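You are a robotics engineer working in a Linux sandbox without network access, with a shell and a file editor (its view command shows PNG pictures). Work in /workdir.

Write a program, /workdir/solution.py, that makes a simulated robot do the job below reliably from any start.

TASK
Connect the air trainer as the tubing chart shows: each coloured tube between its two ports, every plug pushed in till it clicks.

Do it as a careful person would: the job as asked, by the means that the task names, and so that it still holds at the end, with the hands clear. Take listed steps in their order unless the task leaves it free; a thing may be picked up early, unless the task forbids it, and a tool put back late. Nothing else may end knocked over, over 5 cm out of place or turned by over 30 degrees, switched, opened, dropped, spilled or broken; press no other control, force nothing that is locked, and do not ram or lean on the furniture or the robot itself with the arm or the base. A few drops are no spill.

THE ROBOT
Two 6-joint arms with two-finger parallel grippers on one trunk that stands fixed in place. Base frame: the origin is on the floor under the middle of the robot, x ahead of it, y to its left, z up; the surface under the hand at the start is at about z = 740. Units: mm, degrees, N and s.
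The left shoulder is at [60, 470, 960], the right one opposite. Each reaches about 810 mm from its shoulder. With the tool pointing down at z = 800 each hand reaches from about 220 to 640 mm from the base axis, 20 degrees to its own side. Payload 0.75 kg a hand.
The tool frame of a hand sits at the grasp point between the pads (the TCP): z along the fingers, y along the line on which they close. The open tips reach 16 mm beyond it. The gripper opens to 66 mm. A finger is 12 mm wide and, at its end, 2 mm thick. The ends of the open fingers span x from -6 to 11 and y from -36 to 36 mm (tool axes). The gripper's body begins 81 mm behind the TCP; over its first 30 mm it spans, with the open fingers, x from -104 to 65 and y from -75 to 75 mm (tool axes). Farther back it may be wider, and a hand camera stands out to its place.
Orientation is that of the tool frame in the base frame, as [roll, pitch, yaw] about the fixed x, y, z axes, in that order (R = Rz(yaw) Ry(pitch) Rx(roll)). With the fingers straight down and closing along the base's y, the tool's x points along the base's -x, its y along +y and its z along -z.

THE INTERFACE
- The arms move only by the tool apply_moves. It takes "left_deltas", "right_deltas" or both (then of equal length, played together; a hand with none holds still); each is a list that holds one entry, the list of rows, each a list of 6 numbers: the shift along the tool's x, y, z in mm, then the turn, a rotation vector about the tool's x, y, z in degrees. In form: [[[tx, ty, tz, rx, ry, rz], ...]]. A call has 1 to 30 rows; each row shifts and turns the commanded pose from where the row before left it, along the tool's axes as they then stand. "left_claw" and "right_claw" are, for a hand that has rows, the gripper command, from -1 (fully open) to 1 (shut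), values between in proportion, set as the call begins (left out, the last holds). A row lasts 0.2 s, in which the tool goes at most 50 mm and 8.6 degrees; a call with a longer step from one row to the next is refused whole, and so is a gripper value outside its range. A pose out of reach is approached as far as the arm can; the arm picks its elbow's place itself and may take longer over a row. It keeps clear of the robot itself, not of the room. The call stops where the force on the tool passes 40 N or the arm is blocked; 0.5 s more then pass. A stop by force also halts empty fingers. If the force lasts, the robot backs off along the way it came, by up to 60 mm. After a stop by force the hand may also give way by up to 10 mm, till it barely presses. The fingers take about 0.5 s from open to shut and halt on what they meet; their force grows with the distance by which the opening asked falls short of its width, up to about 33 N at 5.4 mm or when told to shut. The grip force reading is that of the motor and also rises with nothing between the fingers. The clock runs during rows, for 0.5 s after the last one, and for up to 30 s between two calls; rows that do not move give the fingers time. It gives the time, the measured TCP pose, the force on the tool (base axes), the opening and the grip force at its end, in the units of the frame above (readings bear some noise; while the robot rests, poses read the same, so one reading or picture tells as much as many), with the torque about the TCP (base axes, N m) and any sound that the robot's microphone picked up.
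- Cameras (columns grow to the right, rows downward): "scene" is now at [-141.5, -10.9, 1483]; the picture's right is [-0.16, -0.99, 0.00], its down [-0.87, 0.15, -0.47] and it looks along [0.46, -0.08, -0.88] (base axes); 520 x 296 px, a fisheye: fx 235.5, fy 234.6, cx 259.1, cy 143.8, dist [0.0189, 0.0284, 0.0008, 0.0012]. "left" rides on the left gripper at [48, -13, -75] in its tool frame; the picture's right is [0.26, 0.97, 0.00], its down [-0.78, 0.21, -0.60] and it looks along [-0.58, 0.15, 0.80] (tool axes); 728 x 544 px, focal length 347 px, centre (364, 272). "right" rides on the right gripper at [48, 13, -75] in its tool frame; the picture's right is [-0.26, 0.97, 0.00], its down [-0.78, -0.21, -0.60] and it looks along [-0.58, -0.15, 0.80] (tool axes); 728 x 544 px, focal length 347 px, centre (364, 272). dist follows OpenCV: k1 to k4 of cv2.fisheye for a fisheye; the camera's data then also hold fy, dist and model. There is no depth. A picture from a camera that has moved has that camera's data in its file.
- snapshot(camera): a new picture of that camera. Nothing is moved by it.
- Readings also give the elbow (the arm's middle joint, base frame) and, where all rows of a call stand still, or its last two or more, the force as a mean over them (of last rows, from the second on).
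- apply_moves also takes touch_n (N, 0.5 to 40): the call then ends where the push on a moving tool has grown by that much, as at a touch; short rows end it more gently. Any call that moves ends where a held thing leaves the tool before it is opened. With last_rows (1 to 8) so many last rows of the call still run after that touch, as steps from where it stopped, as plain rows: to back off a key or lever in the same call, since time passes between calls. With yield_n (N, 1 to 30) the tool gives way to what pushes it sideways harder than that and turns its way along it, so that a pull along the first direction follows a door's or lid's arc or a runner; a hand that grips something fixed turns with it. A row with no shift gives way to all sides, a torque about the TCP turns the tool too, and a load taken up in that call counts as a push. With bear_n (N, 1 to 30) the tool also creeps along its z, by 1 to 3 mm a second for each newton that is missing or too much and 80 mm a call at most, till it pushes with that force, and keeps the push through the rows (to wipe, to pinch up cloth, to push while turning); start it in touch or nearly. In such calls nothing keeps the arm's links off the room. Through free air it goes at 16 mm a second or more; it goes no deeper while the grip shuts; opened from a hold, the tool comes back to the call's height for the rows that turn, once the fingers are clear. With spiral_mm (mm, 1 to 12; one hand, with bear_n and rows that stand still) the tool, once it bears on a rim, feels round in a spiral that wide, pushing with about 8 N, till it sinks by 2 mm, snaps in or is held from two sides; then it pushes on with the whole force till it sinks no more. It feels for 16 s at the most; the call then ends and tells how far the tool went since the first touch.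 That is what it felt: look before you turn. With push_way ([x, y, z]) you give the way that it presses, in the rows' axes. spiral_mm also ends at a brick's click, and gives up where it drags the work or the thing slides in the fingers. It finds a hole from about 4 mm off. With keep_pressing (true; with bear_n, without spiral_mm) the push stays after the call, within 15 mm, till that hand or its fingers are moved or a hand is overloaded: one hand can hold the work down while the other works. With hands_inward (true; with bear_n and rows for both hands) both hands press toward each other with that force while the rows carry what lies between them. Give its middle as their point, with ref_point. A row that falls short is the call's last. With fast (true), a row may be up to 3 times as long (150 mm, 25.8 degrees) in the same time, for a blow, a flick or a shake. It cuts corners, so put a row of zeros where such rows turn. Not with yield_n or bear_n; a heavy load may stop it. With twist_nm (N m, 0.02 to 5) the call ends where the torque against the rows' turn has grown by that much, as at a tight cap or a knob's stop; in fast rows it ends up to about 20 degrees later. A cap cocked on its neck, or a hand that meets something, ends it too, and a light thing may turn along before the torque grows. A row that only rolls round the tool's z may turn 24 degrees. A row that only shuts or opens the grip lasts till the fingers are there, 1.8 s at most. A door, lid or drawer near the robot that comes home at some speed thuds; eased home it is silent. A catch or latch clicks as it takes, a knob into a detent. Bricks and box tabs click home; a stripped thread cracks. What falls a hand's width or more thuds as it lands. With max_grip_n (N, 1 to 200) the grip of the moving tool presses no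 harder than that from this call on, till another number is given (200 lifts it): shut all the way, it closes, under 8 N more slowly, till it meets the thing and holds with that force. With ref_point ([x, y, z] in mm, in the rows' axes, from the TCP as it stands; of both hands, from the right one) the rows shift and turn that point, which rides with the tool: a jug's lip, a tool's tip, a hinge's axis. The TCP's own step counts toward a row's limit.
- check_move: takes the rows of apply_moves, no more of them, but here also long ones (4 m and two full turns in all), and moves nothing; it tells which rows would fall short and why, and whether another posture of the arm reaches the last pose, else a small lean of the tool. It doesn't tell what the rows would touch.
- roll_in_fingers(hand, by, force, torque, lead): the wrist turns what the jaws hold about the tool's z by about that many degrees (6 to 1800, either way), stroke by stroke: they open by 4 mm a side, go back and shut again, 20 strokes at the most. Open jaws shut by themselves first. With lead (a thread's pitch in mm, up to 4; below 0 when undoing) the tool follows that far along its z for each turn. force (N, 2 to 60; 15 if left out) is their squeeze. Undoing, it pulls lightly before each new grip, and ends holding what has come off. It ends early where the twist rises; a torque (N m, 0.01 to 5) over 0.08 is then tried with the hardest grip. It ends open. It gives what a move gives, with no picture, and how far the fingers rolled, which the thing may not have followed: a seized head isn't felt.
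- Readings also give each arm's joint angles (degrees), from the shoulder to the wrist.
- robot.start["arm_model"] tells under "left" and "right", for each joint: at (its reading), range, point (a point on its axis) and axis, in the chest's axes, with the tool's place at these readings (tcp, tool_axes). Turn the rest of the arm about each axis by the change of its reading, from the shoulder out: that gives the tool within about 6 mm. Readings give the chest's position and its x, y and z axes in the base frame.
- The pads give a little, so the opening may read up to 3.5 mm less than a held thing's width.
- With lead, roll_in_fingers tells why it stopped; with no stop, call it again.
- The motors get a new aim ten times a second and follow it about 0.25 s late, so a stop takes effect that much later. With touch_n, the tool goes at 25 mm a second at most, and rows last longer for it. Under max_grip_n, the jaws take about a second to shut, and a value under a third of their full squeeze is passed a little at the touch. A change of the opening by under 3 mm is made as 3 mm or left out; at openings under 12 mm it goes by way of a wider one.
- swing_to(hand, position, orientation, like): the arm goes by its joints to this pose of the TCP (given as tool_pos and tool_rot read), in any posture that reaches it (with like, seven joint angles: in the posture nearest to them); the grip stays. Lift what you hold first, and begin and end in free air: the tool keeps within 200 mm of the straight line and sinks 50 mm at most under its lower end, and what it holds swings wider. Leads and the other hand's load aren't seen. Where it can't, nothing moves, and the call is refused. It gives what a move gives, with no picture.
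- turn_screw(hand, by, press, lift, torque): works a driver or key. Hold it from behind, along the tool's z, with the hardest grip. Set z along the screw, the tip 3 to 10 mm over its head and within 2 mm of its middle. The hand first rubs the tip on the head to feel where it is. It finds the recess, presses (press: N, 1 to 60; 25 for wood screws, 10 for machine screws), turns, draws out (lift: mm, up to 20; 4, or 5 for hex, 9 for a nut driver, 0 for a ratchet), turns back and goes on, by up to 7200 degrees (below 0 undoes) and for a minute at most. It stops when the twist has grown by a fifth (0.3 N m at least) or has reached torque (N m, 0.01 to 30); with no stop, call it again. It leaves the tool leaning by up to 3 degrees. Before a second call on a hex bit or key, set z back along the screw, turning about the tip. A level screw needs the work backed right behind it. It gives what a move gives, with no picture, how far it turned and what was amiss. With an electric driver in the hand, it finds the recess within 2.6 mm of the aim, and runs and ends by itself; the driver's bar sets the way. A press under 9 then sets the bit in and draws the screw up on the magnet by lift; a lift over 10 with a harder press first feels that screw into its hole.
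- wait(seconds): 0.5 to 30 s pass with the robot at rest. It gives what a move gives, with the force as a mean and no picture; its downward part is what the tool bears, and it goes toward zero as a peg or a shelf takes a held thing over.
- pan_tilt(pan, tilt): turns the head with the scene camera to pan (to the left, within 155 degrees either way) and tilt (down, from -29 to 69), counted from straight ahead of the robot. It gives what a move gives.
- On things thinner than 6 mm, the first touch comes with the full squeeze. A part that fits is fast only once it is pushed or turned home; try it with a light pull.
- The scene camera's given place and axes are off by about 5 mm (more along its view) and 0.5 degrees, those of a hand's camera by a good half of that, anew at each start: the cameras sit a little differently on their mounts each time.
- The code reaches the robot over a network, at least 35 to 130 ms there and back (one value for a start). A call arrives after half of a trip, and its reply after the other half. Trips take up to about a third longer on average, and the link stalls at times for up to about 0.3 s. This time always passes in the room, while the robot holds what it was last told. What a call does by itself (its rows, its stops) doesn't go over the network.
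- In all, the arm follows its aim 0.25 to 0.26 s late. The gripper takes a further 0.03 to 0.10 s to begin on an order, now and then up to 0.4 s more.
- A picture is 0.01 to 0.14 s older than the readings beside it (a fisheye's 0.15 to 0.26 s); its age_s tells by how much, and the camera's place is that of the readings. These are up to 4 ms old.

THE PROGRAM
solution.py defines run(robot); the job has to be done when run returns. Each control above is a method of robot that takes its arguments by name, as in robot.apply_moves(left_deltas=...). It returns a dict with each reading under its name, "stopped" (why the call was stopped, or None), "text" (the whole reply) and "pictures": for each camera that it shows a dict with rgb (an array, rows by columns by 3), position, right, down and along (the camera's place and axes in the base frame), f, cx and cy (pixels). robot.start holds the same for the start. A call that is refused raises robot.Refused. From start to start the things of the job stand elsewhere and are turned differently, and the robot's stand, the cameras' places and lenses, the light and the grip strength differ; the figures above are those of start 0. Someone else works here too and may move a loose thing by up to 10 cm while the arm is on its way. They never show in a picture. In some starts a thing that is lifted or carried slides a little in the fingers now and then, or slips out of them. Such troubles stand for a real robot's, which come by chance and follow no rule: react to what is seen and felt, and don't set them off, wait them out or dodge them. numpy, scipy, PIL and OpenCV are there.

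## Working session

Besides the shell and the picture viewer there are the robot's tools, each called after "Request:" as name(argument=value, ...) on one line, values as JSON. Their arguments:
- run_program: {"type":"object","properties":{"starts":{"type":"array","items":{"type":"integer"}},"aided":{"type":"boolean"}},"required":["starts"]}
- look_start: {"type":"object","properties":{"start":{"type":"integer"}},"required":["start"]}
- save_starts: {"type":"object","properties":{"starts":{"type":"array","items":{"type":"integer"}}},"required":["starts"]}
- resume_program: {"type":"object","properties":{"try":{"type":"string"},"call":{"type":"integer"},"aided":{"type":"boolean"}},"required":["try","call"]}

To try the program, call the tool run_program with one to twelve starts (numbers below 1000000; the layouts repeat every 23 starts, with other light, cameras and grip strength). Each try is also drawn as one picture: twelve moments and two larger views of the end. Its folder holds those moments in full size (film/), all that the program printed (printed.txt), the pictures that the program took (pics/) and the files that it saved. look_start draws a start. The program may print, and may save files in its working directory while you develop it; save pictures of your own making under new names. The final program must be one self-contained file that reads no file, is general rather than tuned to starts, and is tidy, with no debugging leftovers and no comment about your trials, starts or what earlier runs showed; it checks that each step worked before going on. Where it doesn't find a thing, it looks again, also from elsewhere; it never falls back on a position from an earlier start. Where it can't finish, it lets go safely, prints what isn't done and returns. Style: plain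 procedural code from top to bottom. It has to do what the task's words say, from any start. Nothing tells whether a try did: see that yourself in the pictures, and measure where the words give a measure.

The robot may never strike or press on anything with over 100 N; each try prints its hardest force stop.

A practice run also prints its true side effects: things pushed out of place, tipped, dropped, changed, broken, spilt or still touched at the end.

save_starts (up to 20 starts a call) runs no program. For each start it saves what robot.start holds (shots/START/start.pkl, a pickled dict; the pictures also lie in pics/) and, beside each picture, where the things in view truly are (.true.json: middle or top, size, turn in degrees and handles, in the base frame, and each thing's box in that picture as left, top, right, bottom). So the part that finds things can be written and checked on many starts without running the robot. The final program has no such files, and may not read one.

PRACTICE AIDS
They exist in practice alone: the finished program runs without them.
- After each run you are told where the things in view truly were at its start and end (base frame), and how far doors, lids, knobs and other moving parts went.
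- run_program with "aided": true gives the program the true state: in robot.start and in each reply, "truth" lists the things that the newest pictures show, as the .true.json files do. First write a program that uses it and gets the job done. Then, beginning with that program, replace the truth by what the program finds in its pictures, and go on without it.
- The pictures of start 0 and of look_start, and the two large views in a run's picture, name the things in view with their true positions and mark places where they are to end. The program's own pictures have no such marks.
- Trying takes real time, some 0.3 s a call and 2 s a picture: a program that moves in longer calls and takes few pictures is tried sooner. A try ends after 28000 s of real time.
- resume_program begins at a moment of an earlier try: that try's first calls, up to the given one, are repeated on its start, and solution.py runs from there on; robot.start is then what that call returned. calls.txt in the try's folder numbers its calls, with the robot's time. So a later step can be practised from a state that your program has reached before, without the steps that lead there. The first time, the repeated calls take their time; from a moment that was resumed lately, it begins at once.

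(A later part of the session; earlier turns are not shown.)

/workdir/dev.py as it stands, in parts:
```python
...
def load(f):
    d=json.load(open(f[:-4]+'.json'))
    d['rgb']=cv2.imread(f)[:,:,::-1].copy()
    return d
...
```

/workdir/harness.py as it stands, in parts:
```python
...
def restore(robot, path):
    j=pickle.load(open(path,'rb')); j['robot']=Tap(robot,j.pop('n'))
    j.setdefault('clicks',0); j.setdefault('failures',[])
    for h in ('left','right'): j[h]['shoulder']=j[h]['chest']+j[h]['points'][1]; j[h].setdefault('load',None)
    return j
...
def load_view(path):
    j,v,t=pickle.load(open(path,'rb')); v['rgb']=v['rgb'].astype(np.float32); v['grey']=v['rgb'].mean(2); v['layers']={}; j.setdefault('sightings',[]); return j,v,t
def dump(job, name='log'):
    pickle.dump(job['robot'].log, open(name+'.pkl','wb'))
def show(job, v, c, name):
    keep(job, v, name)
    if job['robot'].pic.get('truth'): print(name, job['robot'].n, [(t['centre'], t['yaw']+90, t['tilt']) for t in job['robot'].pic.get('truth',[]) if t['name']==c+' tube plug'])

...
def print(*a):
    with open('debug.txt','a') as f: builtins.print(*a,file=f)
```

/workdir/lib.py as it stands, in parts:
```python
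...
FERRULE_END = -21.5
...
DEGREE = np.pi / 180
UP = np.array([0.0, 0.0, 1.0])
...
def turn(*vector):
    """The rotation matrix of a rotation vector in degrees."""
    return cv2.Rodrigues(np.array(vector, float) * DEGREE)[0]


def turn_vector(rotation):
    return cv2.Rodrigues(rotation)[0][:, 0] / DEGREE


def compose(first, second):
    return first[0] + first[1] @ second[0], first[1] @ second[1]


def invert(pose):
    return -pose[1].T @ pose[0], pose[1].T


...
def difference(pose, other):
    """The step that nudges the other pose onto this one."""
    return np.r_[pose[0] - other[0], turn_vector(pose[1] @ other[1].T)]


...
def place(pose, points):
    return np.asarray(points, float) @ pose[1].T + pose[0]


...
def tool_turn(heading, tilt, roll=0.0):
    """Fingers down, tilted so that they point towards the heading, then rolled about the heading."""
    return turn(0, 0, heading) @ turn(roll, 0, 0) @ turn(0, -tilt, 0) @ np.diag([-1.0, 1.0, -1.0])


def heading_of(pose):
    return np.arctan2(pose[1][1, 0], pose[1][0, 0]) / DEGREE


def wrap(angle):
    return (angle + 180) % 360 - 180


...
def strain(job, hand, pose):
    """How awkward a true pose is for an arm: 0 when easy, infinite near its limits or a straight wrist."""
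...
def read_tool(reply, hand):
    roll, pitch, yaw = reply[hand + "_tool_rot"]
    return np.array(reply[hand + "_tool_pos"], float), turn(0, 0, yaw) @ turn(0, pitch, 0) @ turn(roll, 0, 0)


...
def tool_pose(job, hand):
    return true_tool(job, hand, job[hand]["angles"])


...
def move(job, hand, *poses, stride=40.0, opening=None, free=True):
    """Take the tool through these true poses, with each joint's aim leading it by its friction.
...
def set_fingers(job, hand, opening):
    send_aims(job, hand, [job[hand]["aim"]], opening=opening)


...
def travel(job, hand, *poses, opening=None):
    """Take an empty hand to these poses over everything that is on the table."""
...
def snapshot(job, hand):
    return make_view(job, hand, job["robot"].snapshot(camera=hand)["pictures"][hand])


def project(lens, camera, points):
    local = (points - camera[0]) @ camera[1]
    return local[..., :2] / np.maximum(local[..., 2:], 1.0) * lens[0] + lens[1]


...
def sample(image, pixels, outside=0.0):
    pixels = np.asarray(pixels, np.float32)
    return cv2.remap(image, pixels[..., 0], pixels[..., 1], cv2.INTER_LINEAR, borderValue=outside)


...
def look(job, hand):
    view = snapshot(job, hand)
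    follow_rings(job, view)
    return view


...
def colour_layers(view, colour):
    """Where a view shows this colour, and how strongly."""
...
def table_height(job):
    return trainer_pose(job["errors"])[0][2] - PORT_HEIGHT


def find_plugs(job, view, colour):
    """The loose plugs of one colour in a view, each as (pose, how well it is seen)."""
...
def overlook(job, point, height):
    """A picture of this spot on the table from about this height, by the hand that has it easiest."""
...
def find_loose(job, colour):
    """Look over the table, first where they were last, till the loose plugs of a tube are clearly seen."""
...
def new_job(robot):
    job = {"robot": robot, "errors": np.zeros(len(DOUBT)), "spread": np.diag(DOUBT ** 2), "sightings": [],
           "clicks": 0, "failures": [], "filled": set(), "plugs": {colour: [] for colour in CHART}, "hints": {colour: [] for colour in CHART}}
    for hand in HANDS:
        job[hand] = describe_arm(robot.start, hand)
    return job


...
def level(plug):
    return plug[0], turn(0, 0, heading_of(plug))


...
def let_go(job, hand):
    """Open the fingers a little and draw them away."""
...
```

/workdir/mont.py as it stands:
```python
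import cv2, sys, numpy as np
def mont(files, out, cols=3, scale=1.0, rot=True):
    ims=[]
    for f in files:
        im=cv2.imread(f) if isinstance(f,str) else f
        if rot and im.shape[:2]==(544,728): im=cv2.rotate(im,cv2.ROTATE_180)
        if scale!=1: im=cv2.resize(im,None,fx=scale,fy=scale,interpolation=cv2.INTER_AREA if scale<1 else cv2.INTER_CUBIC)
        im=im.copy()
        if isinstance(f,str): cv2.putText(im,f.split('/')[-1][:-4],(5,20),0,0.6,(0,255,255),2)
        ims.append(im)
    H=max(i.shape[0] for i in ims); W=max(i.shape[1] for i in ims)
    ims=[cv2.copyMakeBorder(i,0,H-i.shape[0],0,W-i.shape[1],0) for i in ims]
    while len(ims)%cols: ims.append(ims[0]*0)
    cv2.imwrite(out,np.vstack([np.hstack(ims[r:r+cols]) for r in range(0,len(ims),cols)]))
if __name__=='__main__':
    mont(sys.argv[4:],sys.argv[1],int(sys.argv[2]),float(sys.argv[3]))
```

```bash
cd /workdir && cat runs/023_start1/debug.txt; ls runs/023_start1/v runs/023_start1/pics; cat tmp/v1.py; cat tmp/pm.py
```

```text
[(array([ 383.2, -237.6,  748.3]), np.float64(13.59079740773837)), (array([ 366. , -172.6,  748.2]), np.float64(12.048392536752479))]
75 [(array([ 356., -244.]), -166), (array([ 333., -250.]), -162), (array([ 310., -257.]), -164), (array([ 287., -261.]), -175), (array([ 263., -258.]), 161), (array([ 243., -245.]), 131), (array([ 239., -222.]), 76), (array([ 253., -203.]), 32), (array([ 275., -194.]), 22), (array([ 298., -187.]), 11), (array([ 321., -182.]), 15), (array([ 345., -177.]), 12), (array([ 368., -172.]), 11)]
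[(np.float64(0.5209991450284396), 0, 0), (np.float64(3.3024898365813553), 0, 15), (np.float64(1.5129539870386917), 0, -15), (np.float64(0.3950911709510564), 180, 0), (np.float64(2.1665377583237766), 180, 15), (np.float64(3.1765818625039826), 180, -15)]
pinch [ 238.3 -233.8  742.8] 102.59079740773836 [ 238.2 -233.8  742.8] 103.59079740773836
  miss [ 1.3  1.   7.6  0.1 -0.3 -0.1] [-0.1 -0.5  2.2]
  miss [ 1.2  1.   7.4  0.1 -0.2 -0.1] [0.3 0.5 2.3]
  miss [ 1.2  1.   7.2  0.1 -0.3 -0.1] [0.7 0.6 1.2]
shut 0.0
up 0.0 [ 0.6 -0.1 -2.4]
strains [inf, inf, np.float64(0.41749492085843)]
runs/023_start1/pics:
299_right.json
299_right.png
301_right.json
301_right.png
304_right.json
304_right.png
311_right.json
311_right.png
312_scene.json
312_scene.png

runs/023_start1/v:
0264_trace.pkl
0266_pinch.pkl
0273_up.pkl
import sys; sys.path.insert(0,'/workdir')
from lib import *; from harness import *; from mont import mont
import glob
fs=sorted(glob.glob(sys.argv[1]))
ims=[]
for f in fs:
    j,v,t=load_view(f); im=v['rgb'].astype(np.uint8)[:,:,::-1].copy(); ims.append(im)
mont(ims,'tmp/m.png',int(sys.argv[2]),float(sys.argv[3]))
import sys,glob,cv2,re; sys.path.insert(0,'/workdir')
from mont import mont
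# pm.py cols scale run:call run:call ...  (nearest picture at or after that call)
ims=[]
for a in sys.argv[3:]:
    run,calls=a.split(':')
    d=glob.glob('runs/%s'%run.replace('s','_start'))[0]
    fs=sorted(glob.glob(d+'/pics/*.png'),key=lambda f:int(f.split('/')[-1].split('_')[0]))
    for c in calls.split(','):
        f=[f for f in fs if int(f.split('/')[-1].split('_')[0])>=int(c)][0]
        im=cv2.imread(f); im=cv2.resize(im,(728,544))
        if 'scene' not in f: im=im[::-1,::-1].copy()
        cv2.putText(im,run+' '+f.split('/')[-1][:-4],(5,30),0,1.0,(0,255,255),2); ims.append(im)
mont(ims,'tmp/m.png',int(sys.argv[1]),float(sys.argv[2]))
```

```bash
cd /workdir && python3 tmp/v1.py 'runs/023_start1/v/*.pkl' 3 0.7; python3 - <<'E'
import pickle,numpy as np
L=pickle.load(open('runs/023_start1/log.pkl','rb'))
for n,name,kw,r in L:
    print(n,name,r.get('right_tool_pos'),r.get('right_tool_rot'),r.get('right_force'),r.get('right_grip_width'),r.get('stopped'))
E
```

```text
260 apply_moves [494.5, -41.0, 847.5] [166.6, 21.1, 174.6] [0.3, -0.6, -1.6] 24.9 None
261 apply_moves [401.8, -187.9, 972.9] [178.8, -12.2, 178.3] [4.1, 4.1, 0.8] 19.9 None
262 snapshot None None None None None
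263 apply_moves [325.8, -272.0, 956.2] [178.8, -12.1, 178.7] [2.9, 2.9, -0.2] 19.9 None
264 snapshot None None None None None
265 apply_moves [239.6, -238.1, 807.4] [-179.9, -0.7, 100.7] [-0.5, -0.2, 1.5] 22.9 None
266 snapshot None None None None None
267 apply_moves [240.4, -237.7, 773.8] [-179.5, -0.3, 101.5] [1.0, 0.6, 1.6] 22.9 None
268 apply_moves [241.6, -237.8, 763.3] [-180.0, -0.3, 101.2] [-0.1, -0.5, 2.2] 22.9 None
269 apply_moves [241.5, -237.8, 763.1] [-179.9, -0.3, 101.2] [0.3, 0.5, 2.3] 22.9 None
270 apply_moves [241.5, -237.8, 762.9] [-180.0, -0.3, 101.2] [0.7, 0.6, 1.2] 22.9 None
271 apply_moves [240.8, -237.9, 762.4] [-179.9, -0.4, 101.1] [0.0, -0.2, 1.1] 0.0 None
272 apply_moves [238.5, -237.0, 995.3] [-179.9, -1.0, 102.0] [0.6, -0.1, -2.4] 0.0 None
273 snapshot None None None None None
274 snapshot None None None None None
```

View /workdir/tmp/m.png

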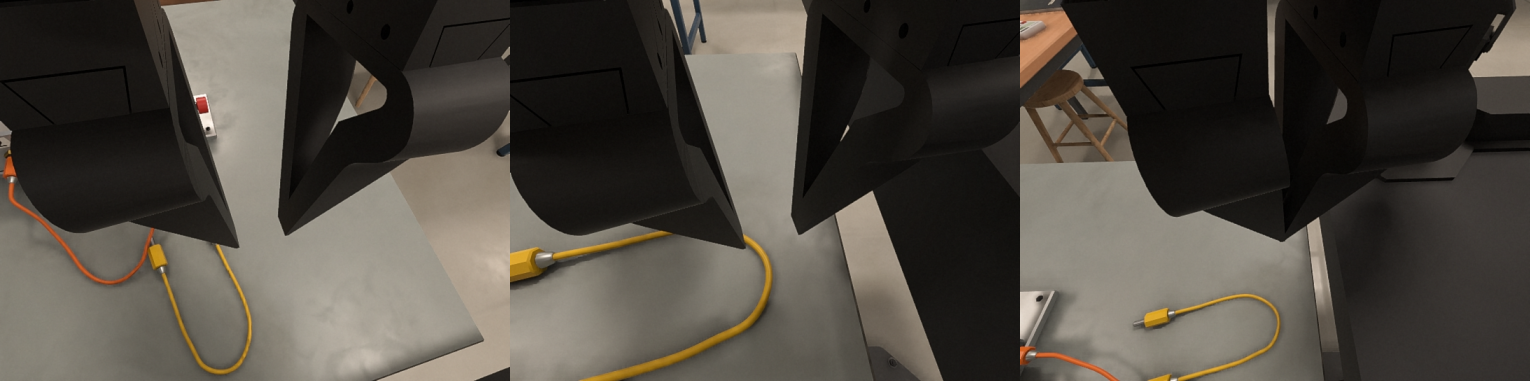

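```bash
cd /workdir && python3 - <<'E'
import pickle,numpy as np
np.set_printoptions(precision=2,suppress=True)
L=pickle.load(open('runs/023_start1/log.pkl','rb'))
for n,name,kw,r in L:
    if n in (268,269,270): print(n,np.array(kw['right_deltas']),r['text'][:900],'\n')
E
grep -h shut runs/022_start*/debug.txt | head -70
```

```text
268 [[[-0.28  0.1   5.5  -0.03 -0.    0.24]
  [-0.34  0.02  5.49 -0.03 -0.    0.24]]] time: 307.6
left_tool_pos: [399.1, 447.2, 1008.9]
left_tool_rot: [179.9, -2.4, -178.9]
left_force: [1.1, -1.0, -0.7]
left_torque: [0.0, 0.01, 0.04]
left_grip_width: 25.9
left_gripper_force: 0.2
left_joint angles: [3.8, -1.2, 0.0, 101.4, 0.2, 82.3, 4.8]
left_elbow: [113.0, 467.0, 1261.0]
right_tool_pos: [241.6, -237.8, 763.3]
right_tool_rot: [-180.0, -0.3, 101.2]
right_force: [-0.1, -0.5, 2.2]
right_torque: [-0.01, 0.04, 0.02]
right_grip_width: 22.9
right_gripper_force: 0.1
right_joint angles: [51.8, 18.3, 0.0, 133.2, 0.7, 28.4, 130.0]
right_elbow: [152.9, -351.9, 1225.8]
right joints allow a turn about the tool's z of: [40.0, -200.0]
chest position: [0.0, -0.0, 960.0]
chest axes: [[1.0, 0.0, 0.0], [0.0, 1.0, 0.0], [0.0, 0.0, 1.0]]
head pan, tilt: [-18.8, 68.8] 

269 [[[-0.15 -0.6   6.67  0.18  0.07 -0.26]]] time: 308.4
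left_tool_pos: [399.1, 447.2, 1008.9]
left_tool_rot: [179.9, -2.4, -178.9]
left_force: [1.4, -0.2, 0.3]
left_torque: [0.03, -0.04, 0.0]
left_grip_width: 25.9
left_gripper_force: 0.1
left_joint angles: [3.8, -1.2, 0.0, 101.4, 0.2, 82.3, 4.8]
left_elbow: [113.0, 467.0, 1261.0]
right_tool_pos: [241.5, -237.8, 763.1]
right_tool_rot: [-179.9, -0.3, 101.2]
right_force: [0.3, 0.5, 2.3]
right_torque: [-0.02, 0.04, 0.05]
right_grip_width: 22.9
right_gripper_force: 0.1
right_joint angles: [51.8, 18.3, 0.0, 133.2, 0.7, 28.3, 130.0]
right_elbow: [152.9, -351.9, 1225.8]
right hand out of reach, approached as far as the arm can: row 1 (row 1: the arm would meet the robot's body; short by 7.0 mm and 0.0 degrees)
right joints allow a turn about the tool's z of: [40.0, -200.0]
chest position: [0.0, -0.0, 960.0]
chest axes: [[1.0, 0.0, 0.0], [0.0, 1.0, 0.0], [0.0, 0.0, 1.0]]
head pan, tilt: [- 

270 [[[ 0.05 -0.04  0.5  -0.   -0.   -0.01]]] time: 309.2
left_tool_pos: [399.0, 447.2, 1008.9]
left_tool_rot: [179.9, -2.4, -178.9]
left_force: [0.4, -0.1, -0.9]
left_torque: [-0.02, -0.01, 0.03]
left_grip_width: 25.9
left_gripper_force: 0.1
left_joint angles: [3.8, -1.2, 0.0, 101.4, 0.2, 82.3, 4.8]
left_elbow: [113.0, 467.0, 1261.0]
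right_tool_pos: [241.5, -237.8, 762.9]
right_tool_rot: [-180.0, -0.3, 101.2]
right_force: [0.7, 0.6, 1.2]
right_torque: [-0.02, 0.02, 0.03]
right_grip_width: 22.9
right_gripper_force: 0.1
right_joint angles: [51.8, 18.3, 0.0, 133.2, 0.7, 28.3, 130.0]
right_elbow: [152.9, -351.9, 1225.8]
right joints allow a turn about the tool's z of: [40.0, -190.0]
chest position: [0.0, -0.0, 960.0]
chest axes: [[1.0, 0.0, 0.0], [0.0, 1.0, 0.0], [0.0, 0.0, 1.0]]
head pan, tilt: [-18.8, 68.8] 

   shut 13.9 miss [-0.6  1.3 -0.3  0.2  0.3  0.2]
   shut 13.9 miss [-0.1 -0.1  0.   0.   0.  -0.3]
   shut 13.9 miss [ 1.7  1.1  0.9 -0.2 -0.1  0.2]
   shut 14.0 miss [-0.8  1.  -0.8  0.2  0.2  0.2]
   shut 13.9 miss [-1.6  1.2  0.9 -0.1 -0.2  0.3]
   shut 14.8 miss [ 1.4  1.8 -0.6  0.2  0.1 -0.1]
   shut 14.0 miss [-0.2 -1.2  0.8 -0.3  0.1 -0.1]
   shut 14.0 miss [ 1.5  2.   0.4  0.3 -0.4  0. ]
   shut 13.9 miss [ 0.2  0.2 -1.7 -0.1 -0.  -0.3]
   shut 14.0 miss [ 1.4  0.7  0.9  0.4 -0.3 -0.1]
   shut 13.9 miss [ 0.1 -0.8  0.6  0.1 -0.2 -0.1]
   shut 13.9 miss [ 1.8 -0.8  2.6 -0.2 -0.4 -0.1]
   shut 14.0 miss [-0.8 -1.2  0.8  0.2  0.1 -0.1]
   shut 14.2 miss [-0.8 -1.9 -0.1  0.1 -0.2 -0.4]
   shut 14.2 miss [ 0.4 -0.7 -0.1  0.  -0.   0.1]
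   shut 14.0 miss [-1.3 -2.4  0.3 -0.2  0.1 -0.2]
   shut 13.9 miss [-0.4  0.5  0.8  0.  -0.1  0. ]
   shut 14.1 miss [ 1.7  2.3  0.8  0.6 -0.6 -0.3]
   shut 13.9 miss [-1.5  6.3  9.8  0.8 -0.4  0.4]
   shut 13.8 miss [ 1.  -1.3  0.7 -0.3 -0.3 -0.5]
   shut 14.7 miss [-0.3  0.4  0.4  0.   0.2 -0.1]
   shut 14.7 miss [ 0.3 -0.2 -0.1  0.1  0.   0. ]
   shut 14.7 miss [-0.6 -0.8  0.6  0.1 -0.1 -0. ]
   shut 14.4 miss [ 0.4  0.3  0.8  0.  -0.1 -0.1]
   shut 13.8 miss [ 0.8  0.4 -0.1  0.2 -0.1 -0.2]
   shut 14.1 miss [-0.4 -0.6 -0.3 -0.2  0.  -0.1]
   shut 13.8 miss [-0.9  0.9 -0.6  0.2  0.5 -0.2]
   shut 13.8 miss [-0.4  0.2  0.2 -0.   0.1 -0.1]
   shut 13.8 miss [ 0.8  1.7  0.9  0.1 -0.   0.4]
   shut 13.8 miss [ 1.1 -0.  -0.3  0.3 -0.4  0.1]
   shut 14.1 miss [ 0.6  0.9  0.9  0.1 -0.   0.2]
   shut 14.7 miss [-0.7  1.1 -0.6  0.2 -0.1  0. ]
   shut 14.1 miss [ 0.7  0.1 -0.3 -0.1 -0.1  0. ]
   shut 14.4 miss [-1.7 -0.5  0.4 -0.3  0.2  0.1]
   shut 13.8 miss [ 0.4 -0.2  0.8  0.1 -0.1  0.1]
   shut 13.8 miss [-0.1 -0.2  0.5 -0.4  0.   0.1]
   shut 0.0 miss [ 6.8  5.2 10.6  1.6 -1.  -0.4]
   shut 0.0 miss [ 8.4  6.1 13.1  1.6 -1.  -0.7]
   shut 13.8 miss [ 0.5  0.6  1.  -0.  -0.1 -0.1]
   shut 13.8 miss [-0.1 -1.2  0.5 -0.3  0.1 -0.2]
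   shut 13.8 miss [ 0.8  0.7  0.9  0.1 -0.1 -0.1]
   shut 14.1 miss [-0.4  0.8 -0.4  0.   0.   0.2]
   shut 14.1 miss [-1.4 -1.5 -1.3 -0.3  0.5 -0.1]
   shut 13.8 miss [ 1.2  1.6  0.6  0.4 -0.4  0.1]
   shut 13.8 miss [-0.1  1.6  0.5  0.3 -0.1 -0.1]
   shut 14.1 miss [-0.5 -0.1 -0.2 -0.1  0.   0. ]
   shut 14.1 miss [-0.9  0.1  0.6 -0.2  0.2  0.1]
   shut 14.4 miss [ 1.   0.5  0.4  0.1 -0.1 -0. ]
   shut 14.1 miss [-1.1  0.4 -0.4 -0.1  0.2 -0.1]
   shut 14.4 miss [-0.8 -0.6  0.3 -0.3 -0.   0.1]
   shut 14.1 miss [-0.8  0.5  0.7  0.   0.1  0.3]
   shut 14.4 miss [ 0.8  0.6  0.5 -0.1 -0.   0.1]
   shut 14.1 miss [-0.4  0.2  0.4 -0.2  0.   0. ]
   shut 14.1 miss [-0.3  0.  -0.8  0.1  0.  -0.1]
   shut 14.1 miss [-1.4  0.6  0.6 -0.2  0.1  0.4]
   shut 13.8 miss [-0.2  0.5  0.3 -0.1 -0.  -0.1]
   shut 14.1 miss [ 1.   1.2  0.8 -0.   0.1  0.2]
   shut 14.0 miss [-1.   0.  -0.2  0.3  0.2 -0.2]
   shut 14.3 miss [ 1.8 -0.2  1.  -0.  -0.1  0. ]
   shut 14.0 miss [-0.4  0.7  0.5  0.1  0.1 -0.1]
   shut 14.0 miss [-0.4 -0.1 -0.8  0.2  0.1 -0.2]
   shut 14.0 miss [-0.7  1.1  0.5  0.1  0.3 -0. ]
   shut 14.0 miss [-0.4 -0.3 -0.4 -0.   0.2  0.2]
   shut 14.0 miss [-0.  -0.1  0.3 -0.   0.   0.3]
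   shut 14.7 miss [ 0.6 -0.6  0.6 -0.   0.   0.1]
   shut 14.0 miss [-0.6  0.3 -1.4  0.3 -0.1 -0. ]
   shut 14.0 miss [ 0.2 -0.2 -0.1 -0.1 -0.  -0.3]
   shut 14.0 miss [ 1.6 -0.1 -0.   0.1 -0.1 -0.1]
   shut 14.0 miss [ 1.  -0.6  0.2 -0.2  0.   0. ]
   shut 13.9 miss [ 0.2 -0.7  1.   0.1 -0.   0.2]
```

```bash
cd /workdir && python3 - <<'E'
import pickle,numpy as np,glob,re,collections
for f in sorted(glob.glob('runs/*/log.pkl')):
    try: L=pickle.load(open(f,'rb'))
    except Exception as e: continue
    out=[]
    for e in L:
        n,name,kw,r=e
        t=r.get('text','')
        m=re.search(r'(left|right) hand out of reach.*',t)
        if m:
            h=m.group(1)
            out.append((n,h,r[h+'_tool_pos'],r[h+'_tool_rot'],m.group(0)[52:230]))
    if out:
        print(f,len(out))
        for o in out[:6]: print('   ',*o)
print(r.keys())
E
```

```text
Traceback (most recent call last):
  File "<stdin>", line 7, in <module>
ValueError: too many values to unpack (expected 4)
```

```bash
cd /workdir && python3 - <<'E'
import pickle,numpy as np,glob,re,collections
for f in sorted(glob.glob('runs/*/log.pkl')):
    try: L=pickle.load(open(f,'rb'))
    except Exception as e: continue
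    out=[]
    for e in L:
        if len(e)!=4: continue
        n,name,kw,r=e
        t=r.get('text','')
        m=re.search(r'(left|right) hand out of reach.*',t)
        if m:
            h=m.group(1)
            out.append((n,h,r[h+'_tool_pos'],r[h+'_tool_rot'],m.group(0)[56:200]))
    if out:
        print(f,len(out))
        for o in out[:5]: print('   ',*o)
print(r.keys())
E
```

```text
Traceback (most recent call last):
  File "<stdin>", line 9, in <module>
AttributeError: 'str' object has no attribute 'get'
```

```bash
cd /workdir && python3 - <<'E'
import pickle,numpy as np,glob,re,collections
for f in sorted(glob.glob('runs/*/log.pkl')):
    try: L=pickle.load(open(f,'rb'))
    except Exception as e: continue
    out=[]
    for e in L:
        if len(e)!=4 or not isinstance(e[3],dict): continue
        n,name,kw,r=e
        t=r.get('text','')
        m=re.search(r'(left|right) hand out of reach.*',t)
        if m:
            h=m.group(1)
            out.append((n,h,r[h+'_tool_pos'],r[h+'_tool_rot'],m.group(0)[56:200]))
    if out:
        print(f,len(out))
        for o in out[:5]: print('   ',*o)
L=pickle.load(open('runs/023_start1/log.pkl','rb'))
print([e[3].keys() for e in L if e[0]==269])
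E
```

```text
Traceback (most recent call last):
  File "<stdin>", line 7, in <module>
KeyError: 3
```

```bash
cd /workdir && python3 - <<'E'
import pickle,numpy as np,glob,re,collections
for f in sorted(glob.glob('runs/*/log.pkl')):
    try: L=pickle.load(open(f,'rb'))
    except Exception as e: continue
    out=[]
    for e in L:
        if not isinstance(e,tuple) or len(e)!=4 or not isinstance(e[3],dict): continue
        n,name,kw,r=e
        t=r.get('text','')
        m=re.search(r'(left|right) hand out of reach.*',t)
        if m:
            h=m.group(1)
            out.append((n,h,r[h+'_tool_pos'],r[h+'_tool_rot'],m.group(0)[56:200]))
    if out:
        print(f,len(out))
        for o in out[:5]: print('   ',*o)
L=pickle.load(open('runs/023_start1/log.pkl','rb'))
print([e[3].keys() for e in L if e[0]==269])
E
```

```text
runs/023_start1/log.pkl 1
    269 right [241.5, -237.8, 763.1] [-179.9, -0.3, 101.2] n: row 1 (row 1: the arm would meet the robot's body; short by 7.0 mm and 0.0 degrees)
[dict_keys(['stopped', 'text', 'time', 'left_tool_pos', 'left_tool_rot', 'left_force', 'left_torque', 'left_grip_width', 'left_gripper_force', 'left_joint angles', 'left_elbow', 'right_tool_pos', 'right_tool_rot', 'right_force', 'right_torque', 'right_grip_width', 'right_gripper_force', 'right_joint angles', 'right_elbow', 'right hand out of reach, approached as far as the arm can', "right joints allow a turn about the tool's z of", 'chest position', 'chest axes', 'head pan, tilt'])]
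```

```bash
cd /workdir && cp solution.py tmp/exp_pinch.py && cat > solution.py <<'E'
import sys,re,builtins
sys.path.insert(0, '/workdir')
from lib import *
def run(robot):
    job = new_job(robot)
    hand='right'
    now = read_tool(robot.start, hand)
    def rows(poses):
        out=[];last=now
        for p in poses:
            s=compose(invert(last),p); out.append(np.r_[s[0],turn_vector(s[1])].tolist()); last=p
        return out
    for heading,tilt,roll in ((0,20,0),(0,0,0),(90,0,0),(-90,0,0),(90,0,-20),(90,0,20),(-90,0,20),(45,0,0),(-45,0,0)):
        line=[]
        for y in (-520,-440,-360,-280,-200,-120,-40,40):
            R=tool_turn(heading,tilt,roll)
            poses=[(np.array([330.,y,850]),R)]+[(np.array([330.-5*k,y,756]),R) for k in range(28)]
            r=robot.check_move(right_deltas=[rows(poses)])
            t=r['text']
            m=re.search(r'row (\d+): ([^;]*)',t)
            line.append('%3s%s'%((330-5*(int(m.group(1))-2),'b' if 'body' in m.group(2) else 'j') if m else ('ok',' ')))
        builtins.print(heading,tilt,roll,' '.join(line))
    builtins.print(t[:600])
E
```

```text
(no output)
```

Request:
run_program(starts=[0])

```text
start 0: the program ran to its end; ended at 7 s after 72 calls; force stops 0; side effects: none; picture: runs/024_start0/film.png
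truly, at the start (base frame, mm): red link tube middle [329.0, 30.0, 743.0]; red tube plug middle [478.0, 41.0, 747.0], turned -116.0 degrees; red tube plug middle [412.0, -94.0, 747.0], turned -116.0 degrees; green link tube middle [380.0, 177.0, 743.0]; green tube plug middle [474.0, 191.0, 747.0], turned -103.0 degrees; green tube plug middle [459.0, 124.0, 747.0], turned -102.0 degrees; yellow link tube middle [259.0, -236.0, 745.0]; yellow tube plug middle [351.0, -213.0, 748.0], turned -97.0 degrees; yellow tube plug middle [344.0, -279.0, 748.0], turned -96.0 degrees; blue link tube middle [309.0, 319.0, 743.0]; blue tube plug middle [409.0, 313.0, 747.0], turned -113.0 degrees; blue tube plug middle [382.0, 251.0, 747.0], turned -113.0 degrees; orange link tube middle [326.0, -229.0, 743.0]; orange tube plug middle [405.0, -149.0, 747.0], turned -62.0 degrees; orange tube plug middle [436.0, -209.0, 747.0], turned -62.0 degrees; start valve button middle [567.0, 63.0, 830.0], slid to -0.0 (shut 0.0, open 5.0)
truly, at the end (base frame, mm): red link tube middle [329.0, 30.0, 743.0]; red tube plug middle [478.0, 41.0, 747.0], turned -116.0 degrees; red tube plug middle [412.0, -94.0, 747.0], turned -116.0 degrees; green link tube middle [380.0, 177.0, 743.0]; green tube plug middle [474.0, 191.0, 747.0], turned -103.0 degrees; green tube plug middle [459.0, 124.0, 747.0], turned -102.0 degrees; yellow link tube middle [259.0, -236.0, 745.0]; yellow tube plug middle [351.0, -213.0, 748.0], turned -97.0 degrees; yellow tube plug middle [344.0, -279.0, 748.0], turned -96.0 degrees; blue link tube middle [309.0, 319.0, 743.0]; blue tube plug middle [409.0, 313.0, 747.0], turned -113.0 degrees; blue tube plug middle [382.0, 251.0, 747.0], turned -113.0 degrees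; orange link tube middle [326.0, -229.0, 743.0]; orange tube plug middle [405.0, -149.0, 747.0], turned -62.0 degrees; orange tube plug middle [436.0, -209.0, 747.0], turned -62.0 degrees; start valve button middle [567.0, 63.0, 830.0], slid to -0.0 (shut 0.0, open 5.0)
truly, parts that move: start valve button slides from 0 (shut) to 5 (open) mm: -0 at the start, -0 to -0 on the way, -0 at the end
0 20 0 260b 330j 260b 255b 255b 255b 255b 255b
0 0 0 230b 230b 230b 225b 225b 225b 225b 335j
90 0 0 245b 245b 245b 245b 245b 240b 235b 335j
-90 0 0 245b 245b 245b 245b 245b 245b 230b 335j
90 0 -20 330j 330j 275b 275b 275b 275b 275b 275b
90 0 20 210b 210b 210b 210b 210b 210b 210b 335j
-90 0 20 275b 330j 330j 330j 330j 320j 300j 275b
45 0 0 230b 230b 230b 230b 230b 230b 230b 335j
-45 0 0 230b 230b 230b 230b 230b 230b 230b 335j
right hand would fall short: row 1, 2, 3, 4, 5, 6, 7, 8, 9, 10, 11, 12, 22, 23, 24, 25, 26, 27, 28, 29 (row 1: the arm would meet the other arm; short by 39.0 mm and 6.0 degrees; no clear posture reaches the last pose from here)
```

```bash
cd /workdir && cat > solution.py <<'E'
import sys
sys.path.insert(0, '/workdir')
import lib
from lib import *
from harness import *

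def trace_tube(job, view, colour, point, heading, length):
    ridge = cv2.GaussianBlur(colour_layers(view, colour)[0], (0, 0), 2.0)
    kinks, bends = (each.ravel()[:, None] for each in np.meshgrid(np.arange(-20, 21, 4.0), np.arange(-6, 6.1, 1.0)))
    path = []
    while len(path) < length / 4:
        headings = heading + kinks + bends * np.arange(12)
        steps = 2 * np.stack([np.cos(headings * DEGREE), np.sin(headings * DEGREE), 0 * headings], -1)
        arcs = point + steps.cumsum(axis=1)
        fits = sample(ridge, project(view["lens"], view["camera"], arcs)).mean(axis=1)
        best = np.argmax(fits - (kinks[:, 0] / 80) ** 2 - (bends[:, 0] / 25) ** 2)
        if fits[best] < 0.3:
            break
        point, heading = arcs[best, 1], headings[best, 1]
        path.append((point, turn(0, 0, heading)))
    return path

SHELL = np.array([(x, y, z) for x, y in ((65, 0), (-104, 0), (0, 75), (0, -75)) for z in (-81, -111)])
def cost_of(job, hand, tool):
    return np.inf if place(tool, SHELL)[:, 0].min() < 176 else strain(job, hand, tool)

def tool_at(job, point, heading, tilt, roll, z):
    R = tool_turn(heading, tilt, roll)
    return np.r_[point[:2], table_height(job) + z] + UP * (5 * abs(np.sin(tilt*DEGREE)) + 6 * abs(np.sin(roll*DEGREE))) - R @ [3.0, 0, 15.5], R

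def easiest(job, hand, point, heading, z):
    opts = [(cost_of(job, hand, tool_at(job, point, heading, t, r, z)) + (t*t + r*r) / 300, t, r) for t in range(-40, 41, 10) for r in range(-30, 31, 10)]
    c, t, r = min(opts)
    print('   easiest', point, round(heading), z, round(c, 1), t, r)
    return tool_at(job, point, heading, t, r, z)

def shift_tube(job, hand, colour, land, way):
    plugs = find_loose(job, colour)
    print([(p[0], heading_of(p)) for p in plugs])
    plug = level(plugs[0])
    view = overlook(job, place(plug, [-90, 0, 0]), 300.0)
    start = place(plug, [FERRULE_END - 2, 0, 0]); start[2] = table_height(job) + 3
    path = trace_tube(job, view, colour, start, heading_of(plug) + 180, 300)
    show(job, view, colour, 'trace')
    print(len(path), [(p[0][:2].round(), round(heading_of(p))) for p in path[::6]])
    spot = path[33]
    opts = [(cost_of(job, hand, tool_at(job, spot[0], heading_of(spot) + flip, tilt, roll, 0)) + abs(tilt)/15 + abs(roll)/5 + abs(wrap(heading_of(spot)+flip))/200, flip, tilt, roll) for flip in (0,180) for tilt in (0,15,-15) for roll in (0,10,-10,20,-20)]
    print(sorted(opts)[:3])
    _, flip, tilt, roll = min(opts)
    def over(spot, z=0): return tool_at(job, spot[0], heading_of(spot) + flip, tilt, roll, z)
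    travel(job, hand, over(spot, 90), over(spot, 48), opening=18)
    view = look(job, hand); show(job, view, colour, 'pinch')
    p2 = trace_tube(job, view, colour, path[28][0], heading_of(path[28]), 40)
    spot2 = min(p2, key=lambda p: np.linalg.norm(p[0]-spot[0]))
    print('pinch', spot[0], heading_of(spot), spot2[0], heading_of(spot2)); spot = spot2
    move(job, hand, over(spot, 30), over(spot, 18), stride=15.0)
    for z in (7, 0.5, 0):
        move(job, hand, over(spot, z), stride=10.0, free=z > 3)
        print('  miss', difference(tool_pose(job, hand), over(spot, 0)), job[hand]['force'])
    set_fingers(job, hand, 0)
    print('shut', job[hand]['opening'])
    h0 = heading_of(spot) + flip
    mid = spot[0] + [70, 0, 0]
    move(job, hand, over(spot, 40), easiest(job, hand, (spot[0] + mid) / 2, h0, 130), easiest(job, hand, mid, h0, 225), stride=20)
    print('up', job[hand]['opening'], job[hand]['force'])
    show(job, look(job, hand), colour, 'up'); job['robot'].snapshot(camera='scene')
    h1 = way + 90 if abs(wrap(h0 - way - 90)) < 90 else way - 90
    d = np.array([np.cos(way*DEGREE), np.sin(way*DEGREE), 0])
    def at(back, z): return easiest(job, hand, np.array(land) - back * d, h1, z)
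    move(job, hand, at(0, 225), stride=20)
    job['robot'].wait(seconds=1.0)
    move(job, hand, at(0, 175), stride=10)
    show(job, look(job, hand), colour, 'over'); job['robot'].snapshot(camera='scene')
    move(job, hand, at(15,160), at(50, 125), at(90, 85), stride=12)
    show(job, look(job, hand), colour, 'half')
    move(job, hand, at(130, 45), at(165, 8), stride=12, free=False)
    let_go(job, hand)
    view = overlook(job, np.array(land) - 70 * d, 300.0); show(job, view, colour, 'laid')
    print([(p[0], heading_of(p), q) for p, q in find_plugs(job, view, colour)])
    job['plugs'][colour] = find_plugs(job, view, colour)

def run(robot):
    job = restore(robot, '/workdir/runs/022_start1/c259.pkl')
    try:
        shift_tube(job, 'right', 'yellow', (420, 10, 0), 10)
        shift_tube(job, 'left', 'yellow', (440, 150, 0), 0)
        shift_tube(job, 'left', 'blue', (420, 0, 0), -10)
    finally:
        dump(job)
E
```

```text
(no output)
```

Request:
resume_program(try="022_start1", call=259)

```text
start 1: the program ran to its end; ended at 418 s after 85 calls; force stops 0; side effects: none; picture: runs/025_start1/film.png
truly, at the start (base frame, mm): red link tube middle [309.0, 86.0, 743.0]; red tube plug middle [423.0, 183.0, 747.0], turned -80.0 degrees; red tube plug middle [450.0, 35.0, 747.0], turned -80.0 degrees; green link tube middle [362.0, 308.0, 745.0]; green tube plug middle [451.0, 337.0, 747.0], turned -94.0 degrees; green tube plug middle [450.0, 268.0, 747.0], turned -93.0 degrees; yellow link tube middle [295.0, -225.0, 743.0]; yellow tube plug middle [373.0, -172.0, 747.0], turned -77.0 degrees; yellow tube plug middle [389.0, -238.0, 747.0], turned -77.0 degrees; blue link tube middle [370.0, 386.0, 744.0]; blue tube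 plug middle [447.0, 455.0, 747.0], turned -64.0 degrees; blue tube plug middle [463.0, 392.0, 748.0], turned -65.0 degrees; orange link tube middle [287.0, -1.0, 744.0]; orange tube plug middle [382.0, 59.0, 747.0], turned -76.0 degrees; orange tube plug middle [399.0, -7.0, 747.0], turned -75.0 degrees
truly, at the end (base frame, mm): red link tube middle [404.0, 218.0, 759.0]; red tube plug middle [509.0, 372.0, 780.0], turned -89.0 degrees; red tube plug middle [509.0, 63.0, 780.0], turned -90.0 degrees; green link tube middle [421.0, 277.0, 778.0]; green tube plug middle [509.0, 318.0, 780.0], turned -90.0 degrees; yellow link tube middle [332.0, 144.0, 744.0]; yellow tube plug middle [416.0, 186.0, 748.0], turned -87.0 degrees; yellow tube plug middle [424.0, 122.0, 748.0], turned -81.0 degrees; blue link tube middle [322.0, 33.0, 747.0]; blue tube plug middle [410.0, 55.0, 747.0], turned -96.0 degrees; blue tube plug middle [417.0, 34.0, 747.0], turned -70.0 degrees; orange link tube middle [414.0, -122.0, 760.0]; orange tube plug middle [509.0, -203.0, 780.0], turned -90.0 degrees
truly, parts that move: start valve button slides from 0 (shut) to 5 (open) mm: -0 at the start, -0 to -0 on the way, -0 at the end
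```

```bash
cd /workdir && grep -v easiest runs/025_start1/debug.txt | sed 's/np.float64//g; s/array//g' | cut -c1-260; python3 tmp/v1.py 'runs/025_start1/v/*[uofd][pvai]*.pkl' 4 0.55; ls runs/025_start1/v
```

```text
[(([ 383.6, -237.6,  748.3]), (13.680253443094765)), (([ 366.2, -172.7,  747.9]), (11.977579517758617))]
75 [(([ 357., -244.]), -166), (([ 334., -250.]), -165), (([ 311., -256.]), -163), (([ 287., -261.]), -174), (([ 263., -258.]), 162), (([ 243., -245.]), 132), (([ 239., -222.]), 80), (([ 252., -203.]), 33), (([ 274., -194.]), 23), (([ 297., -188.]), 13), (([ 32
[((2.381598732784526), 180, 0, -10), ((2.518401267215474), 0, 0, 10), ((3.381598732784526), 180, -15, -10)]
pinch [ 238.5 -234.3  742.8] 103.68025344309476 [ 238.4 -234.3  742.8] 104.68025344309476
  miss [-0.4  2.3  7.4  0.3  0.1  0.3] [-0.7 -0.1  2.1]
  miss [ 0.   1.2  1.2  0.1 -0.   0.1] [ 0.1 -1.5  8.6]
  miss [-0.   1.1  1.2  0.1 -0.1  0.1] [-1.  -0.2  8. ]
shut 3.2
up 3.1 [-0.6 -0.2 -1.4]
[(([375.9,  55.8, 746.5]), (14.765751392275734), (1.1243242830843538)), (([402.8, -47.7, 747.3]), (2.8657807530728467), (1.1030302625713926))]
[(([402.7, -47.2, 748.1]), (2.0051671616055318)), (([375.6,  55.9, 748.3]), (14.26689479569914))]
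75 [(([375., -48.]), -174), (([351., -51.]), -174), (([327., -52.]), -178), (([303., -53.]), 177), (([280., -47.]), 153), (([262., -32.]), 125), (([256.,  -9.]), 89), (([265.,  12.]), 46), (([285.,  26.]), 30), (([307.,  35.]), 19), (([330.,  43.]), 19), (([35
[((0.3699741641919724), 180, 0, 0), ((1.3699741641919725), 180, 15, 0), ((2.3699741641919725), 180, 0, -10)]
pinch [257.4 -21.1 742.8] 106.00516716160553 [257.7 -21.  742.8] 106.00516716160553
  miss [ 2.5  2.6  5.3  0.7 -0.3 -0.1] [ 0.4 -1.2  2.5]
  miss [ 2.4  1.5  1.7  0.2 -0.4 -0.1] [0.9 1.9 9.6]
  miss [ 2.3  1.5  1.7  0.2 -0.4 -0.1] [-1.9  8.5  6. ]
shut 2.6
up 2.5 [-0.8  0.  -2.8]
[(([416.7, 122.8, 749.2]), (5.588072857037605), (1.1374999582767487)), (([410.7, 192.6, 747.6]), (1.1251375098086682), (1.12894732701151))]
[(([414. , 417. , 746.1]), (45.34000514511648)), (([443.5, 404.1, 745.9]), (65.4556169012442))]
58 [(([394., 398.]), -138), (([378., 380.]), -129), (([363., 361.]), -130), (([351., 341.]), -113), (([342., 319.]), -104), (([344., 295.]), -69), (([361., 279.]), -18), (([384., 278.]), 18), (([399., 296.]), 68), (([409., 318.]), 68)]
[((0.23329997427441754), 0, 0, 0), ((1.2332999742744175), 0, -15, 0), ((2.2332999742744177), 0, 0, -10)]
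pinch [350.2 285.3 742.8] -46.65999485488352 [349.5 285.1 742.8] -45.65999485488351
  miss [ 1.5  0.8  6.4  0.4 -0.   0.4] [-0.8  1.3  1.4]
  miss [ 1.6 -0.3  1.3 -0.1 -0.3  0.2] [ 0.9 -1.   9. ]
  miss [ 1.6 -0.3  1.3 -0.2 -0.3  0.2] [ 1.2 -0.4 10.5]
shut 2.8
up 2.5 [ 1.4 -0.7 -3.1]
[(([404.9,  57.1, 744.3]), (-5.373390309473233), (1.0903225406523673)), (([410.9,  33.7, 747.3]), (19.284721011727164), (1.1266666253407798))]
0264_trace.pkl
0266_pinch.pkl
0273_up.pkl
0278_over.pkl
0281_half.pkl
0287_laid.pkl
0293_trace.pkl
0296_pinch.pkl
0303_up.pkl
0308_over.pkl
0311_half.pkl
0317_laid.pkl
0321_trace.pkl
0323_pinch.pkl
0330_up.pkl
0335_over.pkl
0338_half.pkl
0344_laid.pkl
```

```bash
cd /workdir && cat > tmp/v3.py <<'E'
import sys; sys.path.insert(0,'/workdir')
from lib import *; from harness import *; from mont import mont
import glob
# v3.py run cols scale n n n : upright montage of kept views
d=glob.glob('runs/%s/v'%sys.argv[1].replace('s','_start'))[0]
ims=[]
for a in sys.argv[4:]:
    fs=sorted(glob.glob(d+'/*.pkl'))
    fs=[f for f in fs if int(f.split('/')[-1][:4])>=int(a)][:1] if a.isdigit() else [f for f in fs if a in f.split('/')[-1]]
    for f in fs:
        j,v,t=load_view(f); im=v['rgb'].astype(np.uint8)[:,:,::-1].copy()
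        cv2.putText(im,f.split('/')[-1][:-4]+' '+v['hand'],(5,30),0,1.0,(0,255,255),2); ims.append(im)
mont(ims,'tmp/m.png',int(sys.argv[2]),float(sys.argv[3]))
E
python3 tmp/v3.py 025s1 4 0.55 273 278 281 287 303 308 311 317 330 335 338 344
```

```text
(no output)
```

View /workdir/tmp/m.png

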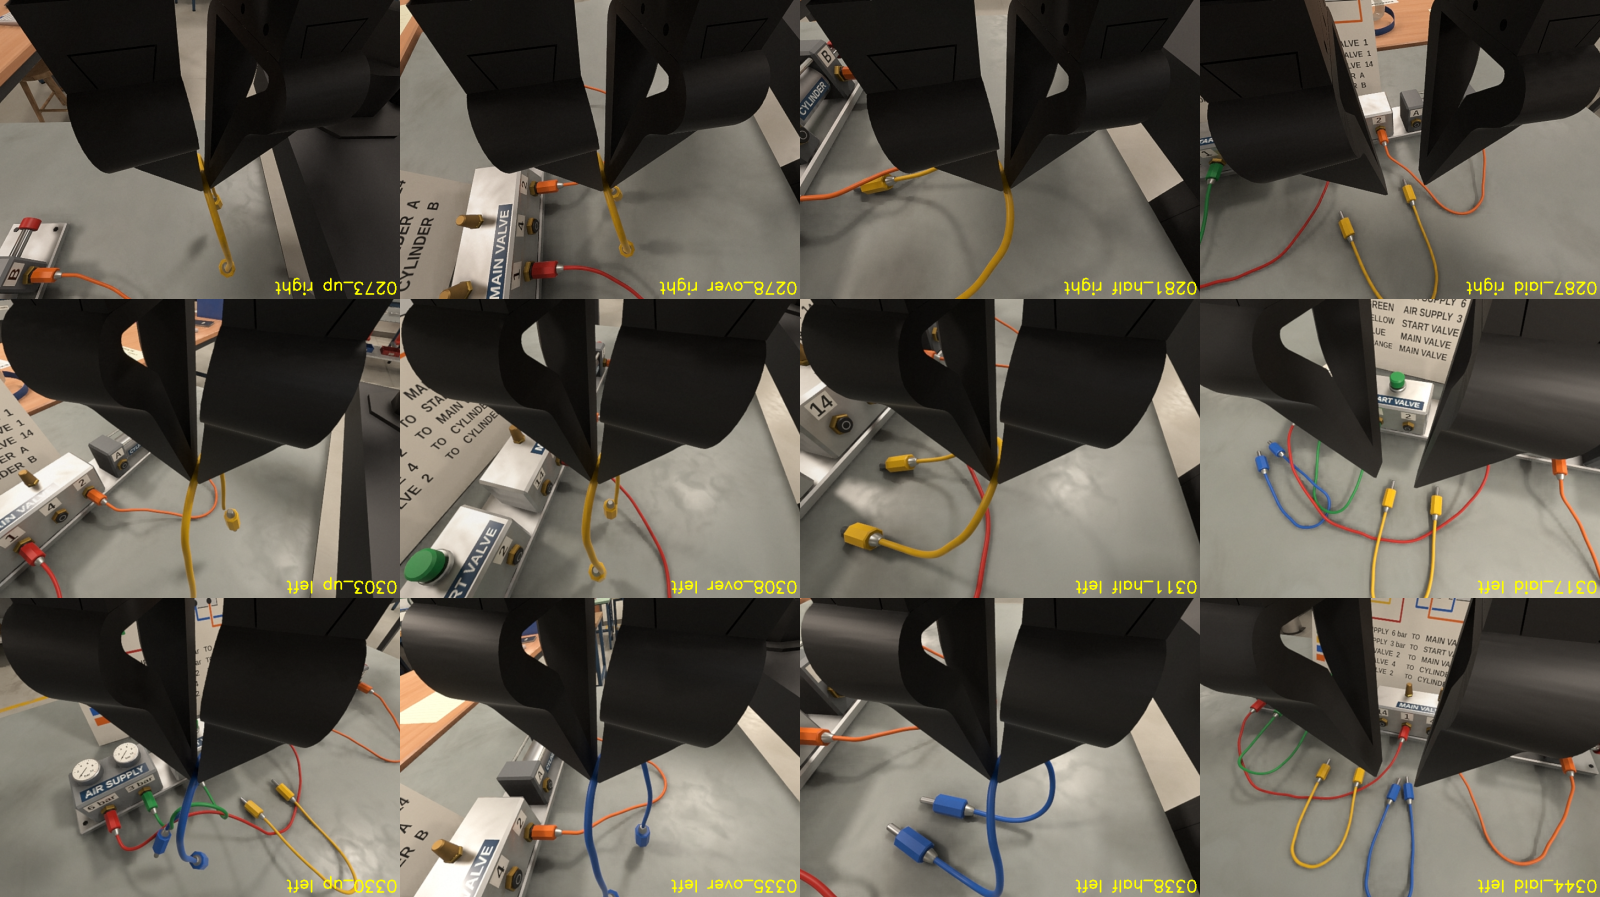

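```bash
cd /workdir && for r in 022_start2 022_start4; do echo == $r; grep -n -B14 "FAILED plug_in" runs/$r/debug.txt | grep -v "carry\|checkpoint" | sed 's/np.float64//g; s/array//g' | cut -c1-170; done
```

```text
== 022_start2
34-   push 11.0 [-1.5  0. ] [ 7.2 -1.8  1.3] [-13.   -0.4   5.5] [0.2 0.2 0.5] 0
35-   push 15.0 [-1.5  0. ] [ 7.4 -1.8  1.2] [-20.2   1.3   3.5] [0.2 0.1 0.2] 0
36-   push 19.0 [-1.5  0. ] [ 8.  -1.8  1.4] [-25.    2.2   2.3] [ 0.1  0.  -0.1] 0
37-   push 22.0 [-1.5  0. ] [11.8 -1.5  2. ] [-23.7   1.3   1.5] [-0.3 -0.5 -0.3] 0
38-   push 22.0 [-1.5  0. ] [12.4 -1.6  2.2] [-32.7   6.1   0.6] [-0.3 -0.5 -0.6] 0
39-   push 22.0 [-1.5  0. ] [12.8 -1.6  2.3] [-33.1   5.9  -0.8] [-0.4 -0.4 -0.6] 0
40-   push 22.0 [0. 0.] [14.7 -1.4  1.5] [-30.9   6.6  -1.3] [-0.  -0.3 -0.1] 0
41-   push 22.0 [0. 0.] [17.4 -1.   1.8] [-30.3   5.8  -1.3] [-0.1 -0.3 -0.1] 0
42-   push 22.0 [0. 0.] [20.9 -0.8  2. ] [-31.3   5.7  -1.2] [-0.1 -0.4  0. ] 0
43-   back 0 [20.5 -0.9  1.8] [ 4.6 -3.5 -1.3]
44-   back 3 [20.4 -1.   1.7] [ 7.3 -2.7 -2.7]
45-   back 5 [20.2 -1.   1.7] [ 9.3 -0.8 -1.9]
46-   back 7 [ 6.7 -7.9 -1.9] [ 0.8 -0.8  0.4]
47-   back 9 [-13.4  -6.4 -13.5] [ 3.5 -3.  -2.1]
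48:   FAILED plug_in
== 022_start4
33-   push 11.0 [0. 0.] [ 5.9 -0.6  1.2] [-15.4   1.9  -3.5] [-0.4 -0.2  0.2] 0
34-   push 11.0 [1.5 0. ] [ 6. -1.  1.] [-17.1   4.   -1.2] [-0.  -0.3 -0. ] 0
35-   push 11.0 [-1.5  0. ] [ 7.8 -0.8  0.5] [-13.3   0.1  -0.1] [0.4 0.3 0.6] 0
36-   push 15.0 [-1.5  0. ] [10.1 -1.1  0.7] [-14.3  -0.3  -1.6] [ 0.3 -0.1  0.2] 0
37-   push 19.0 [-1.5  0. ] [11.8 -0.4  1. ] [-19.8   1.   -3.7] [ 0.1  0.  -0.5] 0
38-   push 22.0 [-1.5  0. ] [12.3 -0.4  1.1] [-27.8   2.3  -3.3] [-0.  -0.1 -0.6] 0
39-   push 22.0 [0. 0.] [12.9 -0.4  0.6] [-31.9   5.7  -0.2] [-0.1 -0.4 -0. ] 0
40-   push 22.0 [-3.  0.] [22.4 -0.1  4. ] [-19.5  -1.4  -1.2] [-0.3 -0.6  0.5] 0
41-   back 0 [21.9 -0.9  2.8] [ 2.2  0.7 -4.1]
42-   back 3 [21.8 -0.8  2.7] [ 6.1 -0.6 -5.2]
43-   back 5 [21.8 -0.9  2.7] [ 9.1  0.1 -3.6]
44-   back 7 [21.  -1.   2.4] [2.  0.5 3. ]
45-   back 9 [ 6.1 -9.2 -2.6] [ 1.2 -2.   0.6]
46-   back 12 [-17.6  -6.8 -15.1] [ 4.  -2.7 -2.9]
47:   FAILED plug_in
--
207-   near 2.5 [ 2.  -0.1 -0.1] [-4.2 -2.2  1.3]
208-   seek 2.0 [4.9 0.3 0.3] [-3.9  0.7 -3.6]
209-   push 10.0 [0. 0.] [5.6 0.7 0.3] [-13.3  -2.9  -4.9] [ 0.2 -0.1  0.8] 0
210-   push 11.0 [0. 0.] [7.5 0.4 1.1] [-14.4  -3.4  -5.2] [ 0.3 -0.2  0.5] 0
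211-   push 15.0 [0. 0.] [9.3 0.7 0.8] [-20.9  -3.7  -4.9] [ 0.  -0.1  0.3] 0
212-   push 19.0 [0. 0.] [10.1  1.1  0.7] [-26.3  -7.4  -1.8] [-0.1 -0.1  0.1] 0
213-   push 22.0 [0. 0.] [10.6  1.1  0.6] [-27.2  -4.4  -2.2] [-0.1 -0.1  0. ] 0
214-   push 22.0 [1.5 0. ] [11.   1.   0.3] [-32.3  -6.1  -2.8] [ 0.  -0.6  0.4] 0
215-   push 22.0 [-1.5  0. ] [20.1  0.7  3.7] [-17.3   2.   -3.5] [ 0.5 -0.2 -0.2] 0
216-   back 0 [21.1  0.1  4.1] [ 0.9 -0.2 -3.7]
217-   back 3 [21.1  0.1  4.2] [ 5.8 -0.2 -3.3]
218-   back 5 [21.  -0.   4.1] [ 8.3  1.9 -1.7]
219-   back 7 [18.  -0.   3.5] [ 2.4 -2.   3.8]
220-   back 9 [-5.7 13.  -6.2] [1.6 1.6 0.2]
221:   FAILED plug_in
```

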